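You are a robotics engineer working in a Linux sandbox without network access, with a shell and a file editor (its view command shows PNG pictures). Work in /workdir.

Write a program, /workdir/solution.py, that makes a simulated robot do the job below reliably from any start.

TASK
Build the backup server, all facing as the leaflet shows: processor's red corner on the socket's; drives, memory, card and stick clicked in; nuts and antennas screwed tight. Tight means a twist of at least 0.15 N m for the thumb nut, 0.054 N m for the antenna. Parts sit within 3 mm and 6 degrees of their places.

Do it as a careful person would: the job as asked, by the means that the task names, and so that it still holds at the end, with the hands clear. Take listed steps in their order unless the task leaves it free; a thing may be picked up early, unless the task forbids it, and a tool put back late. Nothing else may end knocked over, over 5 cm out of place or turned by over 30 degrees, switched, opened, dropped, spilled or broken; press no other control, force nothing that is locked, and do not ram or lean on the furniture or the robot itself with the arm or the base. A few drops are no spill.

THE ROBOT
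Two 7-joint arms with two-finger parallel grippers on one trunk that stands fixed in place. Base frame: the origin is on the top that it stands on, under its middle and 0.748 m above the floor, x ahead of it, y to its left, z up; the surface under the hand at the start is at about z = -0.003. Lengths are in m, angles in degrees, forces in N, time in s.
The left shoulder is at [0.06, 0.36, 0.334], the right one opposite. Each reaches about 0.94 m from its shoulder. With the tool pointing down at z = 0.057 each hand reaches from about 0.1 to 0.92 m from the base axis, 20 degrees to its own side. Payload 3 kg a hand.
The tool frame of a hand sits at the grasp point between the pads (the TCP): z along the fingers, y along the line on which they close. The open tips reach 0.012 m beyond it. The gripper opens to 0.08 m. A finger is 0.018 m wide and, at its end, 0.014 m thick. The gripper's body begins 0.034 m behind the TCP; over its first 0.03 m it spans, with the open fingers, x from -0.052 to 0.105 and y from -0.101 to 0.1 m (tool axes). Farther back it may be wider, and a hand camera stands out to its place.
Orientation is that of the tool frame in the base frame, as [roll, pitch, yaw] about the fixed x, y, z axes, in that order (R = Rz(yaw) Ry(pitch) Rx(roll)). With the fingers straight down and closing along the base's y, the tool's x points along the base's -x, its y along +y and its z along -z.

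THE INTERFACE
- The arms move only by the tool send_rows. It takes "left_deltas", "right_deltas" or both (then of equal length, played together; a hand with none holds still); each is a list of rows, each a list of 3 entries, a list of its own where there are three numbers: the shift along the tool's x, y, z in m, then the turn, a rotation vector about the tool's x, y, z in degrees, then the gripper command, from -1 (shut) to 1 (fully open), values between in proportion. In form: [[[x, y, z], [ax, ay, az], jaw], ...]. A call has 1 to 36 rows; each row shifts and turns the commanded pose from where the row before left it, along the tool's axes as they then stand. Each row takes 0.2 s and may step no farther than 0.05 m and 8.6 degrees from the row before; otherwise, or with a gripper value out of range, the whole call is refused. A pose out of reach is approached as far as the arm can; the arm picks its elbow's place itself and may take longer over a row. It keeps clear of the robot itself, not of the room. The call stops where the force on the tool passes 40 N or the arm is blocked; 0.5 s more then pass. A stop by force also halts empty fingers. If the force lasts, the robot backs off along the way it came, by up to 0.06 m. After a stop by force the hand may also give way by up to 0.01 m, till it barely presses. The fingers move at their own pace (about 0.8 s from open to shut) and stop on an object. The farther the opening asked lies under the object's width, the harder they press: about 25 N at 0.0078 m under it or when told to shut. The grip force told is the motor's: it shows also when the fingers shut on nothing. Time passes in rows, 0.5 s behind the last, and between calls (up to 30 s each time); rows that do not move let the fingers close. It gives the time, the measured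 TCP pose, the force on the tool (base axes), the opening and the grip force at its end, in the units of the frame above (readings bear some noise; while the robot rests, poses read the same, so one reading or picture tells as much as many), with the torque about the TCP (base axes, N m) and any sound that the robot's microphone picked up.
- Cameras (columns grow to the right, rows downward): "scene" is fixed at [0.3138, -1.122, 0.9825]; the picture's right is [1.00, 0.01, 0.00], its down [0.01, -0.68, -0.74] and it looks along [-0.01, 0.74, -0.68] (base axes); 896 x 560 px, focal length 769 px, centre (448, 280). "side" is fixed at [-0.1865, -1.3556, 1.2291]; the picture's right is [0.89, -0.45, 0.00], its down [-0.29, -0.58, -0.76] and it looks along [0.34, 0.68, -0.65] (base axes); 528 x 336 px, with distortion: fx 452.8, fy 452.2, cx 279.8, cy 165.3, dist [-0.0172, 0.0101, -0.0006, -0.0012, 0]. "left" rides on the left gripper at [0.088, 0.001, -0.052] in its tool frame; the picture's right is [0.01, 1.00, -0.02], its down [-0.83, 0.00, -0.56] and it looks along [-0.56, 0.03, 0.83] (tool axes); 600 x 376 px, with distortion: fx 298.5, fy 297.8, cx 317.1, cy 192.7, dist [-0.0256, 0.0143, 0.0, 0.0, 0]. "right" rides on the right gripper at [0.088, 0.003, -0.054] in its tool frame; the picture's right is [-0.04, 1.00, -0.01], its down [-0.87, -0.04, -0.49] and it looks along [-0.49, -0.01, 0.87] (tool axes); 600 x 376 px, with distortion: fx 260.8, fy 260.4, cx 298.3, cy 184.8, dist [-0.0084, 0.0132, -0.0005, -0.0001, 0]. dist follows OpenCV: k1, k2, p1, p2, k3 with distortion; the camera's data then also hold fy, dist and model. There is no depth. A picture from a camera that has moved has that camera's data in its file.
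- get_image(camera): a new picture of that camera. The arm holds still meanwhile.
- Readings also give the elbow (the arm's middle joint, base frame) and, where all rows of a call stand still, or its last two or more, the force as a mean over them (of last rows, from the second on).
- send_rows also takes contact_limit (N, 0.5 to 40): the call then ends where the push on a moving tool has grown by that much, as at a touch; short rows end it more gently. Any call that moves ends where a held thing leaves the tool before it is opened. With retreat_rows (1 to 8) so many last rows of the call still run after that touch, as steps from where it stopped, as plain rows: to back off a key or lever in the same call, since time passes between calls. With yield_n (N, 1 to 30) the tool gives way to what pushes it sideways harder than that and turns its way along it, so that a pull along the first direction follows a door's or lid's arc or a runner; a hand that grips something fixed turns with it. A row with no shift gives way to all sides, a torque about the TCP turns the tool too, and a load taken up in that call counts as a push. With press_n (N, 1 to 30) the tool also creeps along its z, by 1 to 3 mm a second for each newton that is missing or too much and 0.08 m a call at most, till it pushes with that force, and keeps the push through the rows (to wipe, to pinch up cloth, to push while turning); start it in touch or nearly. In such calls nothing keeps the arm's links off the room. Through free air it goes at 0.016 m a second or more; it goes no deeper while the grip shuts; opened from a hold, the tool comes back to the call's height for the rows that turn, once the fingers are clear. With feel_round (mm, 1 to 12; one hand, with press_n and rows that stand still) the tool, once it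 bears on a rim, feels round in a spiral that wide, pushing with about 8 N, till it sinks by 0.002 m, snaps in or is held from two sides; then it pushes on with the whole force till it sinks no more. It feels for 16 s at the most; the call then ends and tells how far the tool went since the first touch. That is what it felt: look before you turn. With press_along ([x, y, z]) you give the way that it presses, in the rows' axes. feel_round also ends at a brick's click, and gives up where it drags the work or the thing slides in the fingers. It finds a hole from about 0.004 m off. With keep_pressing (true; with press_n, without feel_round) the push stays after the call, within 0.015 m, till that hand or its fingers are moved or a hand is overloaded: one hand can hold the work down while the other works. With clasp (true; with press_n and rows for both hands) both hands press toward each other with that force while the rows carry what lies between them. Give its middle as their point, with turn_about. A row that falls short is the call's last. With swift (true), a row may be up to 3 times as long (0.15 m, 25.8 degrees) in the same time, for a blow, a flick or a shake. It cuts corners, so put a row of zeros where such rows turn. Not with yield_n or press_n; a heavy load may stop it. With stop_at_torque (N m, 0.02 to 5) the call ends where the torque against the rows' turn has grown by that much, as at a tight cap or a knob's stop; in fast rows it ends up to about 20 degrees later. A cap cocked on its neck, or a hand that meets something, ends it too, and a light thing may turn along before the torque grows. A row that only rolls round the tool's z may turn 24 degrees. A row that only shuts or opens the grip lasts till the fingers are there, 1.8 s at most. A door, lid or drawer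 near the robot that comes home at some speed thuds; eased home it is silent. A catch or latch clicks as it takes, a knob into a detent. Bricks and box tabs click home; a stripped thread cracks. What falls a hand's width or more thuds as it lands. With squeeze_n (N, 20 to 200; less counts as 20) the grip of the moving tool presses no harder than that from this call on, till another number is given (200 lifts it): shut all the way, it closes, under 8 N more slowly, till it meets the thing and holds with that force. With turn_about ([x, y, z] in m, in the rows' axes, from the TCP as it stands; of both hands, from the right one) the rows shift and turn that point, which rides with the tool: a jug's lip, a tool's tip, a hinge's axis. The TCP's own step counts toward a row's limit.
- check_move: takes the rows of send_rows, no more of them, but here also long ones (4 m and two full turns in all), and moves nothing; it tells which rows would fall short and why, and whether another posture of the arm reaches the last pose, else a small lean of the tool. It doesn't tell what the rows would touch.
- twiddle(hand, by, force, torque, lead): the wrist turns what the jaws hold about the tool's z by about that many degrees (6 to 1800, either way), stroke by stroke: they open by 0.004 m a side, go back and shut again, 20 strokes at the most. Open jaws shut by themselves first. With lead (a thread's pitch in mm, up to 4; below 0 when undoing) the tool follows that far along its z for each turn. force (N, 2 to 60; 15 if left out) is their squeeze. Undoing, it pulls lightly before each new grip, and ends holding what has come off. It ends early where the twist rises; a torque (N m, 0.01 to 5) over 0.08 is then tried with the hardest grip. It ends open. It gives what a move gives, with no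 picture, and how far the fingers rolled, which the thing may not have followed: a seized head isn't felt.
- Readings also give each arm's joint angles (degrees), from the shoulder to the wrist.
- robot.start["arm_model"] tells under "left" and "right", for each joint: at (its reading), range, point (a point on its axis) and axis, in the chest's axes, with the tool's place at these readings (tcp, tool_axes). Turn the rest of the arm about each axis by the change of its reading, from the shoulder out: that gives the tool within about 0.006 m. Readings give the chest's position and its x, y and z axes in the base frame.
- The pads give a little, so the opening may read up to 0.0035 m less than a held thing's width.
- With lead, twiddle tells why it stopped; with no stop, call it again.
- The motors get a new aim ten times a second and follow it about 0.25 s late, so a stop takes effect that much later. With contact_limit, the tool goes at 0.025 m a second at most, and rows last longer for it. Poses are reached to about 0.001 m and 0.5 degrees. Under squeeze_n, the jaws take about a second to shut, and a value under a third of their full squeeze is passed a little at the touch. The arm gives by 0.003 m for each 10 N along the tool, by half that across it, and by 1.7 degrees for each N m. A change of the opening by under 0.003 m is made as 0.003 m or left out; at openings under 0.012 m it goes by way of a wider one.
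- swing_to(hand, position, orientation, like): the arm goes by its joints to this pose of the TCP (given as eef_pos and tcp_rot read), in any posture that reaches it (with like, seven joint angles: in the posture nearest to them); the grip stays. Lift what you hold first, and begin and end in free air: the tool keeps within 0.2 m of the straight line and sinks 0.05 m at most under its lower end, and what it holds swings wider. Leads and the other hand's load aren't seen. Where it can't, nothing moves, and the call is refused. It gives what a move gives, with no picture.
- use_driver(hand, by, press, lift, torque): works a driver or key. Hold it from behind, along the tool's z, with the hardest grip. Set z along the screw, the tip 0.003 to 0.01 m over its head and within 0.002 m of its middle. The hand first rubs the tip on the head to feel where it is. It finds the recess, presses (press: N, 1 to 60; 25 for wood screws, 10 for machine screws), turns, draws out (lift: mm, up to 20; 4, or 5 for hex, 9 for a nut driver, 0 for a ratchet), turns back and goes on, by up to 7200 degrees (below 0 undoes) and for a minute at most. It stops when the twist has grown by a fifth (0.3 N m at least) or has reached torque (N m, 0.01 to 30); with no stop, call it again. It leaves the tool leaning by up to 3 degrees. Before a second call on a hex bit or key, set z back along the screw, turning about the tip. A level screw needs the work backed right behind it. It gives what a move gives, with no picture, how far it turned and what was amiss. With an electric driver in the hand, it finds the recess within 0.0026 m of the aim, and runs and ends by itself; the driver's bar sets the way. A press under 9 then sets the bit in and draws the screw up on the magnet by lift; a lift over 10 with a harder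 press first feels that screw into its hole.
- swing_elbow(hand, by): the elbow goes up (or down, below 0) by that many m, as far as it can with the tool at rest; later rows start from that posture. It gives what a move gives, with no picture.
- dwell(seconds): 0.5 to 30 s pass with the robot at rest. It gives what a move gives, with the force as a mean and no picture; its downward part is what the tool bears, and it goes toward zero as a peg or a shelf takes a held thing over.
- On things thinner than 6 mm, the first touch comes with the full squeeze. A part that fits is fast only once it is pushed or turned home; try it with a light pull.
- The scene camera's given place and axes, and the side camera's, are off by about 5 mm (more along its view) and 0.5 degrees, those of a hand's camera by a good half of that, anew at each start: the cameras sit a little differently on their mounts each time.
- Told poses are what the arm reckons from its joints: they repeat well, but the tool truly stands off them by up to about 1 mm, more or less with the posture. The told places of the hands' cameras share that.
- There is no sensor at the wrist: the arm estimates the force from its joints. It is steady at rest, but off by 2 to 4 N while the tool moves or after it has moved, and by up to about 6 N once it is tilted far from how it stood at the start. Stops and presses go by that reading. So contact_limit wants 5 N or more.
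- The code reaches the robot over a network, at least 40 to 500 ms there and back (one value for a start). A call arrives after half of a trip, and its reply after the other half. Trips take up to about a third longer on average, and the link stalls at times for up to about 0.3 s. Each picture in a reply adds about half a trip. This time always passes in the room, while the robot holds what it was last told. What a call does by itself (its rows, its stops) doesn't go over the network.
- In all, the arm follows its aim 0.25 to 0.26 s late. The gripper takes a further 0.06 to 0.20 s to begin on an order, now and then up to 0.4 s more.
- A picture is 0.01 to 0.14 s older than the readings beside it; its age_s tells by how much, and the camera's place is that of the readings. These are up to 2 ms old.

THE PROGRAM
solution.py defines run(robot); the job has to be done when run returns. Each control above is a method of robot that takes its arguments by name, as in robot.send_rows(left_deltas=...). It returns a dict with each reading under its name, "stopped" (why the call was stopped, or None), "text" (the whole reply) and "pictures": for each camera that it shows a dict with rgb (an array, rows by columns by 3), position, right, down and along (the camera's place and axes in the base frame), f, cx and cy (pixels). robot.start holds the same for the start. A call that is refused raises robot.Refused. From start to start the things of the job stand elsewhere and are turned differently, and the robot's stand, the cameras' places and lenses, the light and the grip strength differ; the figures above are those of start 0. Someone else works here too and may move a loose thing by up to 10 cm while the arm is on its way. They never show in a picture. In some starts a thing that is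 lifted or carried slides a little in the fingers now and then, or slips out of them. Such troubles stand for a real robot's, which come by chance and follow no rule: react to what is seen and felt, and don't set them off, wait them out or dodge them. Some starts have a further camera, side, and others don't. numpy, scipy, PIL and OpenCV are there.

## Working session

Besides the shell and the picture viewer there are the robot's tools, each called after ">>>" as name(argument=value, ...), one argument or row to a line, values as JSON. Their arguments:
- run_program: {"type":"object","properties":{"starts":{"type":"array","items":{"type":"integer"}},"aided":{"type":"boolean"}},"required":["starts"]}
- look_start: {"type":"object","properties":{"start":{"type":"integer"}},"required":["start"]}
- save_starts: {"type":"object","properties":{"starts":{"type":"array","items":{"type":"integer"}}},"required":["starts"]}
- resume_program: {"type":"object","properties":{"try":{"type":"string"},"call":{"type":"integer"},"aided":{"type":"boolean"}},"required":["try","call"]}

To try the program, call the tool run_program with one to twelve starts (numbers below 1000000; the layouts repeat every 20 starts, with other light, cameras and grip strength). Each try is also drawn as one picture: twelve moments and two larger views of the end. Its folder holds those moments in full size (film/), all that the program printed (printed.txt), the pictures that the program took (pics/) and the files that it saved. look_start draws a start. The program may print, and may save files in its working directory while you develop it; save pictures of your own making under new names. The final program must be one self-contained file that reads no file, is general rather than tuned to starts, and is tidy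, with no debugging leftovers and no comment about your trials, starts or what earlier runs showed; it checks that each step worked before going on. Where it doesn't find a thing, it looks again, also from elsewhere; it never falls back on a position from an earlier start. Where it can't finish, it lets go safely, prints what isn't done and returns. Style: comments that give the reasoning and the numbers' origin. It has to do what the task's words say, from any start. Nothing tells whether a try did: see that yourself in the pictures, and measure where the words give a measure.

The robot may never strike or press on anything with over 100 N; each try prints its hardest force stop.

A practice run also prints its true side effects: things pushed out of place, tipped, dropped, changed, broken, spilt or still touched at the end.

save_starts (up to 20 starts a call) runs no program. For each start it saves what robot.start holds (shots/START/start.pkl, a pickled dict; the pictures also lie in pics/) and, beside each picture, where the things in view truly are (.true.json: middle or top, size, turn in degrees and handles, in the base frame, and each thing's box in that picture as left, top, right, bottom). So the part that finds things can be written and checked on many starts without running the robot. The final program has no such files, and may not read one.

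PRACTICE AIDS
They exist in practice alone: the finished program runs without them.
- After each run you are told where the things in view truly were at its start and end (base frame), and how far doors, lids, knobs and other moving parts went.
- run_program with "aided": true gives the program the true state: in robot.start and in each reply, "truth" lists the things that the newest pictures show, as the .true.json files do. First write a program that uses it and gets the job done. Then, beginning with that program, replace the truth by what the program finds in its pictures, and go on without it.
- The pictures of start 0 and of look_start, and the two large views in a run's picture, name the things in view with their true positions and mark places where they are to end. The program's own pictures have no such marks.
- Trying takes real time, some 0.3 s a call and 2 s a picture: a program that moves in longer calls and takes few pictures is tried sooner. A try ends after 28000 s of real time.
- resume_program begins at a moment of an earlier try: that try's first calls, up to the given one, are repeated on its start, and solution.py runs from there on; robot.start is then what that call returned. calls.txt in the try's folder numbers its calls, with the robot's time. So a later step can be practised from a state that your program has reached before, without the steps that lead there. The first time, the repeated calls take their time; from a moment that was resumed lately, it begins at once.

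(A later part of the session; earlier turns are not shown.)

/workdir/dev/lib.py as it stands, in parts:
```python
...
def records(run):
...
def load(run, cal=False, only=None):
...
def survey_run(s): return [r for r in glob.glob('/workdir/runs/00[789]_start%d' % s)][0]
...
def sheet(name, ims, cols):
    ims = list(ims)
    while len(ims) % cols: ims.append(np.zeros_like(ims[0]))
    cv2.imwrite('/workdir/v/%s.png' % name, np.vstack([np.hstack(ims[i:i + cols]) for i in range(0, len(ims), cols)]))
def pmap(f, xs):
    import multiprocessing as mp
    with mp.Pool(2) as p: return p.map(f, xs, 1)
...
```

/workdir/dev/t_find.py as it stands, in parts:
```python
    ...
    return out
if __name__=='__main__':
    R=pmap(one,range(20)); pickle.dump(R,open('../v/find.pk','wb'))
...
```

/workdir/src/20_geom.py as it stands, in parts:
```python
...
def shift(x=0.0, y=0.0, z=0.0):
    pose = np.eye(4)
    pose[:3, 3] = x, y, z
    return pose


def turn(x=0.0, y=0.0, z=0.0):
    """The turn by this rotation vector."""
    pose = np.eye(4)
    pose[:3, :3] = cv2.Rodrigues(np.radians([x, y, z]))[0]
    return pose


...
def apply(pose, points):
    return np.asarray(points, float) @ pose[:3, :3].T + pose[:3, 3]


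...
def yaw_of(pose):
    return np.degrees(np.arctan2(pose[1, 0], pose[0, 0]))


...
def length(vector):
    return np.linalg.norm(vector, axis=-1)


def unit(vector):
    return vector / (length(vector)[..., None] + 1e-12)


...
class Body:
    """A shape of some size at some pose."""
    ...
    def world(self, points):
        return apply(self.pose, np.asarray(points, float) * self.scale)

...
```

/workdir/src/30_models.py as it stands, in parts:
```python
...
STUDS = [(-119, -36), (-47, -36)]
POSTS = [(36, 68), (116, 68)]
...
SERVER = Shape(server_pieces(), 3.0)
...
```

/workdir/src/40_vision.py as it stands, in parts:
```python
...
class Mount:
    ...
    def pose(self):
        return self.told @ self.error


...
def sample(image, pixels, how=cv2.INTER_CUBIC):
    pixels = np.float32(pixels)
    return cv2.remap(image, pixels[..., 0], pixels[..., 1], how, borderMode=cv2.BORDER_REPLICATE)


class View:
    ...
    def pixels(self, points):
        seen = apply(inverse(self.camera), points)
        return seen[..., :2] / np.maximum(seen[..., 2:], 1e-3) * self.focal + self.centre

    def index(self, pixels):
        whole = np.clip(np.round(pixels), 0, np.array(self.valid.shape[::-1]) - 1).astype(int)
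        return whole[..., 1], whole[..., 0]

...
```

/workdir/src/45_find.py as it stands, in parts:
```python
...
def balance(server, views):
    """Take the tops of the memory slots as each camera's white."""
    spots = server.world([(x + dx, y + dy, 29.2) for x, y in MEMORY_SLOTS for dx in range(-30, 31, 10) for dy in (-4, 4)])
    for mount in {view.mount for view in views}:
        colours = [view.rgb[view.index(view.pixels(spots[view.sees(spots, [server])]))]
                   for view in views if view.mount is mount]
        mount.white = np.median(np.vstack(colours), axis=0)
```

View /workdir/v/a.png

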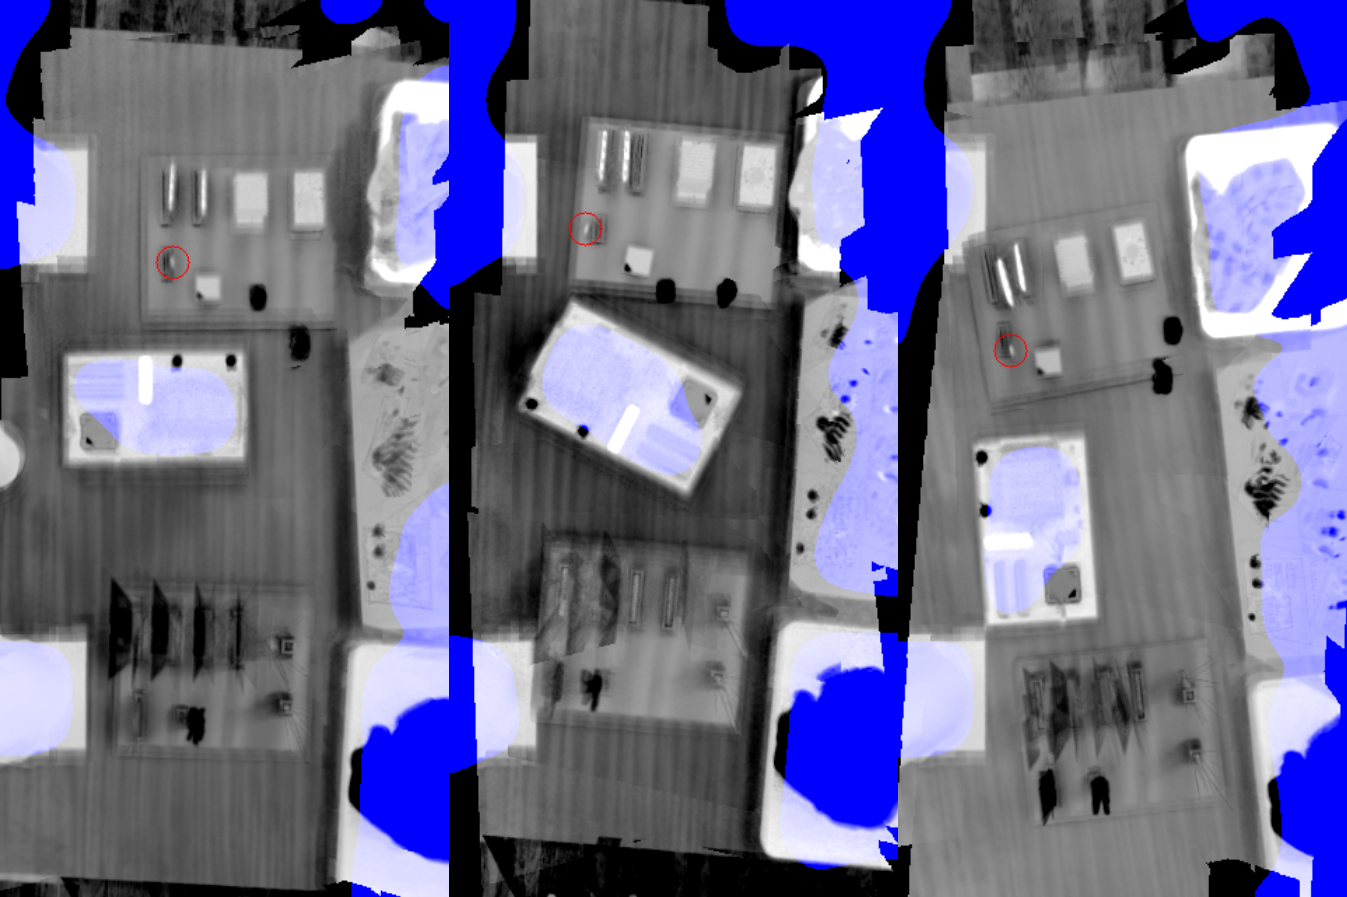

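```bash
cd /workdir/dev && cat > t_leaf.py <<'E'
exec(open('lib.py').read())
from scipy.optimize import minimize
def one(s):
    views,mounts,T=load(survey_run(s),cal=True); B=load.server; balance(B,views[2:]); vs=views; z=B.pose[2,3]
    grey=[np.float32(np.log((v.rgb+8)/(v.mount.white+8)).mean(2)) for v in vs]; hp=[cv2.GaussianBlur(g,(0,0),1.5)-cv2.GaussianBlur(g,(0,0),8) for g in grey]
    def plane(p,u,w): 
        U,W=np.meshgrid(u,w); return apply(shift(p[0],0,z)@turn(z=p[1])@turn(y=p[2]),np.dstack([0*U,U,W]))
    def cost(p):
        g=plane(p,np.arange(-160,160,5.),np.arange(5,200,5.)); val=np.array([v.valid[v.index(v.pixels(g))] for v in vs]); a=np.array([sample(h,v.pixels(g),1) for v,h in zip(vs,hp)])*val
        return -((a.sum(0)**2-(a**2).sum(0))/np.maximum(val.sum(0)-1,1)).sum()/(a**2).sum()
    p=min(([x,y,25] for x in range(500,640,8) for y in range(-16,17,4)),key=cost); r=minimize(cost,p,method='Nelder-Mead',options=dict(initial_simplex=np.array(p)+np.vstack([np.zeros(3),np.diag([3,2,2])]),xatol=.1,fatol=.01)); p=r.x
    g=plane(p,np.arange(300,-300,-1.),np.arange(330,-20,-1.)); tot=0;cnt=1e-9
    for v in vs:
        w=(v.valid[v.index(v.pixels(g))]*(np.clip(-(unit(v.eye-g)@(turn(z=p[1])@turn(y=p[2]))[:3,0]),0,1)*300/length(v.eye-g))**6)[...,None]; tot=tot+w*sample(v.rgb,v.pixels(g))/v.mount.white; cnt=cnt+w
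    im=np.uint8(np.clip(tot/cnt,0,1)**.7*255)[:,:,::-1].copy(); cv2.putText(im,str(s),(5,25),0,.8,(0,0,255),2)
    return p,r.fun,im,B.scale,B.pose
if __name__=='__main__':
    R=pmap(one,range(20)); pickle.dump(R,open('../v/leaf.pk','wb'))
    for s,r in enumerate(R): print(s,r[0],round(r[1],2),round(r[3],3),r[4][:3,3].round(),round(yaw_of(r[4])))
    sheet('a',[cv2.resize(r[2],None,fx=.75,fy=.75,interpolation=cv2.INTER_AREA) for r in R],4)
E
time python3 t_leaf.py
```

```text
0 [535.07   7.15  30.08] -0.79 1.022 [ 343. -105.   -4.] -1
1 [523.95   0.6   29.86] -0.88 1.03 [399. -67.  -2.] 92
2 [549.44   3.03  30.2 ] -0.9 0.96 [259.  60.  -2.] 0
3 [541.14  -3.76  29.49] -0.9 0.963 [297. -71.  -9.] -26
4 [528.44   2.95  30.25] -0.88 0.929 [305.  -3.  -1.] -120
5 [540.21  -6.42  30.52] -0.85 0.931 [335. -10. -10.] 175
6 [540.19  -3.71  30.73] -0.89 1.027 [297.  71.  -2.] 152
7 [576.69  -4.91  30.08] -0.84 1.043 [310.   6.  -5.] -98
8 [562.09   1.46  28.56] -0.77 1.045 [ 304. -149.   -4.] 178
9 [538.45  -9.26  29.91] -0.91 1.034 [260.  56.  -6.] 13
10 [561.96   1.01  30.15] -0.89 1.044 [291. -74.  -2.] -31
11 [460.77   3.75  29.98] -0.77 0.933 [279. -97.  -5.] -26
12 [522.96  -8.91  29.74] -0.81 1.034 [325.  99.  -1.] 18
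13 [546.36   8.06  30.01] -0.88 1.024 [ 317. -136.   -2.] -148
14 [506.61   6.03  30.42] -0.88 0.96 [ 233. -118.   -1.] 94
15 [580.87  -9.38  30.09] -0.91 0.976 [303.  13.  -7.] 173
16 [539.59  -8.6   30.05] -0.9 0.958 [269. -37.  -9.] -11
17 [531.79   4.99  29.62] -0.8 0.954 [ 344. -134.   -3.] 9
18 [534.22  -0.72  30.15] -0.86 0.971 [333. -64.  -9.] -177
19 [560.25   0.2   29.66] -0.86 0.977 [ 312. -112.   -5.] -68
real	0m31.004s
user	0m58.237s
sys	0m1.896s
```

View /workdir/v/a.png

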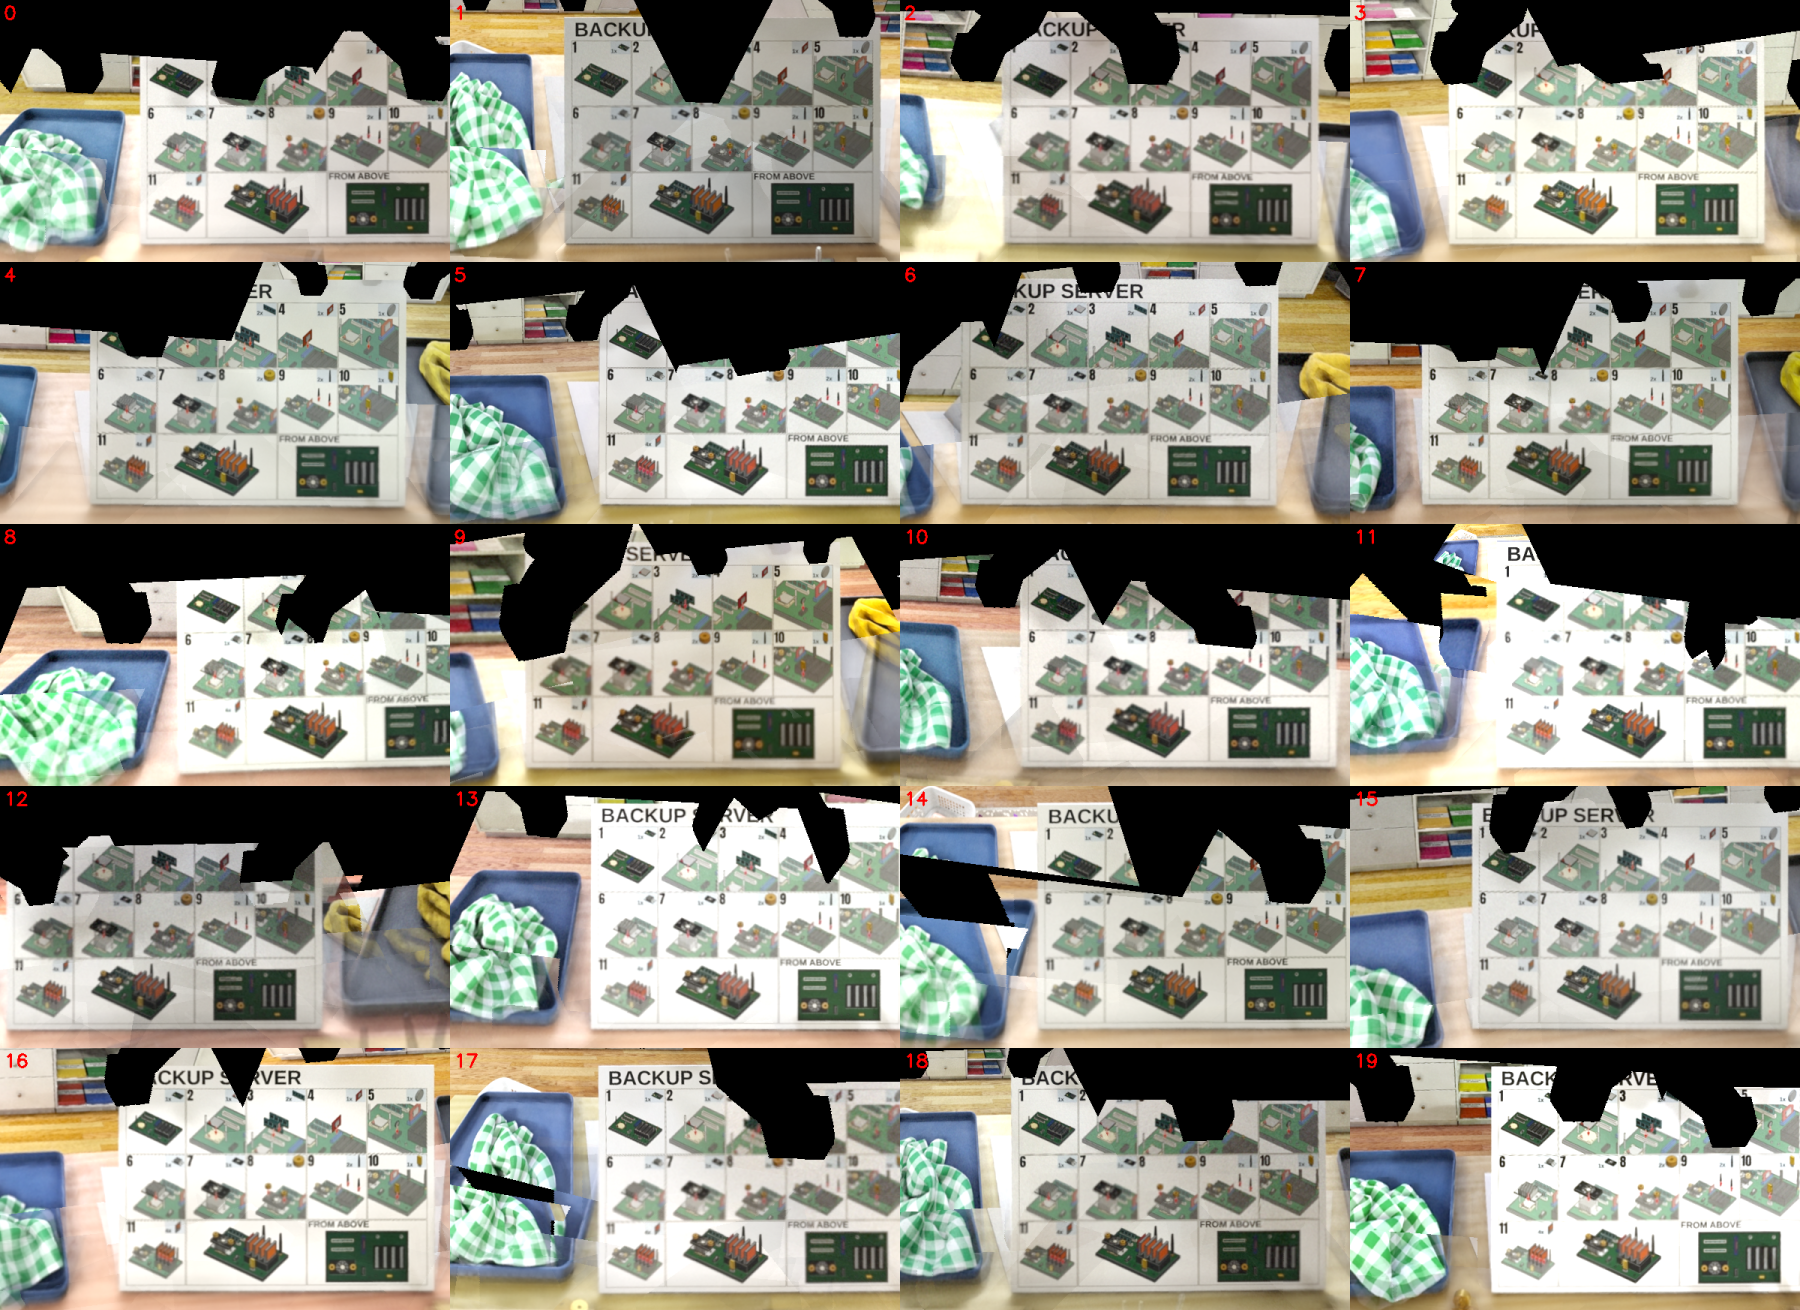

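```bash
cd /workdir/dev
cat > t.py <<'E'
exec(open('lib.py').read())
R=records('/workdir/runs/012_start7'); last=0
for n,(name,kw,rep) in enumerate(R):
    if not isinstance(rep,dict): continue
    if name=='twiddle' or rep.get('heard') or (rep.get('stopped') and n<140):
        h=kw.get('hand') or [k for k in kw if 'deltas' in k][0][:-7]
        print(n,name,{k:v for k,v in kw.items() if 'deltas' not in k and k!='press_along'},'dt %.1f'%(rep['time']-last),rep.get('stopped'),rep.get('heard'),rep.get('fingers rolled'),rep.get('strokes'),rep[h+'_force'],rep[h+'_ft_torque'],rep[h+'_eef_pos'][2],rep[h+'_tcp_rot'])
    last=rep.get('time',last)
print(R[[i for i,r in enumerate(R) if r[0]=='twiddle'][-1]][2]['text'][:1500])
for s in range(20):
    P,S=pickle.load(open(survey_run(s)+'/cal.pk','rb'))[:2]; B=Body(SERVER,P,S)
    print(s,*[(p[:2].round().astype(int).tolist(),int(max(length(p[:2]-[60,360]),length(p[:2]-[60,-360])))) for p in B.world([(*q,0) for q in STUDS+POSTS])])
E
python3 t.py
```

```text
51 send_rows {'contact_limit': 6} dt 1.3 stopped in row 4 (right hand): the force on the tool changed by as much as was asked; the commanded pose now lies on the row's line, as far along as the tool got None None None [1.3, -2.4, 1.8] [0.17, 0.17, 0.04] 0.0335 [179.9, 0.0, -98.5]
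52 send_rows {'press_n': 10, 'feel_round': 2} dt 9.9 stopped in row 1 (right hand): it sank and bears again, or is held from two sides; the commanded pose is now the measured one None None None [0.0, 1.1, -1.1] [-0.02, -0.04, 0.08] 0.0313 [-179.8, 3.4, -98.4]
77 send_rows {'contact_limit': 6} dt 1.1 stopped in row 3 (right hand): the force on the tool changed by as much as was asked; the commanded pose now lies on the row's line, as far along as the tool got None None None [-1.9, -2.5, -0.1] [-0.08, -0.03, 0.06] 0.0533 [179.9, 9.7, -98.0]
78 send_rows {'press_n': 10, 'feel_round': 2} dt 6.3 stopped in row 1 (right hand): it sank and bears again, or is held from two sides; the commanded pose is now the measured one None None None [-0.4, -1.4, 0.6] [0.01, 0.11, 0.12] 0.0498 [179.6, 9.8, -98.0]
79 send_rows {'press_n': 28} dt 3.0 None snap None None [-7.8, -9.0, 27.5] [0.01, 0.18, 0.05] 0.0449 [179.7, 10.2, -98.0]
102 send_rows {'contact_limit': 6} dt 1.5 stopped in row 4 (right hand): the force on the tool changed by as much as was asked; the commanded pose now lies on the row's line, as far along as the tool got None None None [0.6, 0.8, -0.5] [0.05, 0.14, 0.05] 0.0514 [-179.8, 10.1, -98.4]
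103 send_rows {'press_n': 10, 'feel_round': 2} dt 7.3 stopped in row 1 (right hand): it sank and bears again, or is held from two sides; the commanded pose is now the measured one None None None [0.2, 0.4, 0.6] [-0.14, 0.12, 0.09] 0.0497 [-179.6, 9.5, -98.3]
104 send_rows {'press_n': 28} dt 3.0 None snap None None [-6.4, -7.8, 27.8] [-0.15, 0.15, 0.0] 0.0452 [-179.6, 9.9, -98.2]
212 twiddle {'hand': 'left', 'by': 1800, 'torque': 0.2025, 'lead': 1} dt 36.3 the arm was blocked (arm near the robot's body); the commanded pose is now the measured one None 440.0 4 [0.9, 0.2, -1.5] [-0.22, 0.27, -0.03] 0.0918 [-179.7, 0.3, 55.9]
237 twiddle {'hand': 'left', 'by': 1800, 'torque': 0.2025, 'lead': 1} dt 20.9 the grip shut on nothing None 190.0 2 [1.8, 1.1, -1.1] [-0.19, 0.24, 0.07] 0.0856 [179.5, -0.1, 70.3]
262 twiddle {'hand': 'right', 'by': 1800, 'torque': 0.0729, 'lead': 1} dt 72.4 the twist at the wrist rose to the torque asked for None 1057.0 8 [-0.4, 0.4, 0.5] [-0.04, 0.01, -0.04] 0.1165 [179.9, 0.0, -170.2]
288 send_rows {'press_n': 10, 'feel_round': 2} dt 16.7 stopped in row 1 (left hand): it sank and bears again, or is held from two sides; the commanded pose is now the measured one snap None None [1.5, 0.4, -0.2] [-0.18, 0.37, 0.23] 0.0684 [179.9, 9.2, 80.6]
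327 send_rows {'press_n': 10, 'feel_round': 2} dt 10.2 stopped in row 1 (left hand): it sank and bears again, or is held from two sides; the commanded pose is now the measured one snap None None [1.6, 0.3, -2.3] [-0.01, 0.36, -0.05] 0.1171 [-179.9, 0.2, -8.9]
351 send_rows {'contact_limit': 6} dt 4.9 stopped in row 22 (left hand): the force on the tool changed by as much as was asked; the commanded pose now lies on the row's line, as far along as the tool got snap None None [-1.5, -0.3, -2.3] [0.02, 0.1, -0.05] 0.1169 [-179.9, 0.0, -9.5]
377 send_rows {'press_n': 28} dt 3.0 None snap None None [-4.6, -3.9, 24.4] [-0.15, 0.14, 0.09] 0.1155 [-180.0, 0.0, 170.8]
time: 484.3
left_eef_pos: [0.3006, 0.6594, 0.3302]
left_tcp_rot: [179.9, -0.1, -140.0]
left_force: [0.8, 0.2, -1.1]
left_mean force: [0.78, 0.28, -1.06]
left_ft_torque: [-0.18, 0.23, -0.05]
left_gripper_width: 0.0797
left_grasp_force: 0.1
left_joint angles: [-154.9, 68.0, 120.7, 142.7, -52.9, 89.6, 33.7]
left_elbow: [-0.1611, 0.542, 0.4911]
right_eef_pos: [0.376, -0.042, 0.1165]
right_tcp_rot: [179.9, 0.0, -170.2]
right_force: [-0.4, 0.4, 0.5]
right_mean force: [-0.14, 0.44, 0.57]
right_ft_torque: [-0.04, 0.01, -0.04]
right_gripper_width: 0.016
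right_grasp_force: 0.1
right_joint angles: [30.6, 7.8, 13.8, 147.5, -4.2, 25.0, 38.3]
right_elbow: [0.1549, -0.281, 0.6363]
chest position: [0.0, 0.0001, 0.3339]
chest axes: [[1.0, 0.0, 0.0], [0.0, 1.0, 0.0], [0.0, 0.0, 1.0]]
stops so far: 2, the hardest at 40 N
fingers rolled: 1057.0
strokes: 8
stopped: the twist at the wrist rose to the torque asked for
0 ([221, -139], 524) ([294, -141], 552) ([382, -37], 510) ([463, -38], 566)
1 ([440, -188], 667) ([438, -114], 606) ([328, -32], 475) ([326, 50], 488)
2 ([145, 25], 393) ([214, 25], 414) ([293, 125], 538) ([370, 126], 575)
3 ([179, -51], 427) ([241, -82], 477) ([357, -27], 487) ([426, -61], 557)
4 ([331, 109], 542) ([298, 51], 475) ([343, -64], 509) ([305, -128], 546)
5 ([448, 13], 538) ([382, 20], 497) ([296, -70], 490) ([222, -63], 452)
6 ([422, 47], 544) ([357, 81], 531) ([232, 26], 422) ([159, 64], 435)
7 ([291, 134], 545) ([280, 60], 473) ([375, -42], 510) ([363, -124], 571)
8 ([430, -115], 601) ([354, -113], 556) ([265, -219], 613) ([181, -216], 588)
9 ([149, -8], 378) ([221, 9], 402) ([280, 133], 539) ([361, 152], 593)
10 ([165, -42], 415) ([230, -81], 472) ([360, -33], 494) ([431, -76], 572)
11 ([165, -79], 451) ([225, -108], 496) ([337, -54], 498) ([404, -86], 563)
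12 ([220, 26], 417) ([291, 49], 469) ([338, 178], 605) ([417, 204], 667)
13 ([400, -40], 524) ([338, -79], 519) ([323, -214], 631) ([253, -258], 647)
14 ([276, -230], 628) ([271, -161], 561) ([166, -89], 460) ([160, -12], 385)
15 ([423, 33], 535) ([353, 42], 497) ([260, -48], 454) ([182, -38], 416)
16 ([150, -48], 417) ([218, -62], 450) ([315, 20], 458) ([390, 5], 492)
17 ([237, -185], 573) ([305, -175], 588) ([368, -65], 525) ([444, -54], 564)
18 ([447, -24], 545) ([377, -27], 500) ([301, -132], 547) ([223, -135], 521)
19 ([236, -18], 416) ([262, -83], 486) ([387, -120], 580) ([416, -193], 657)
```

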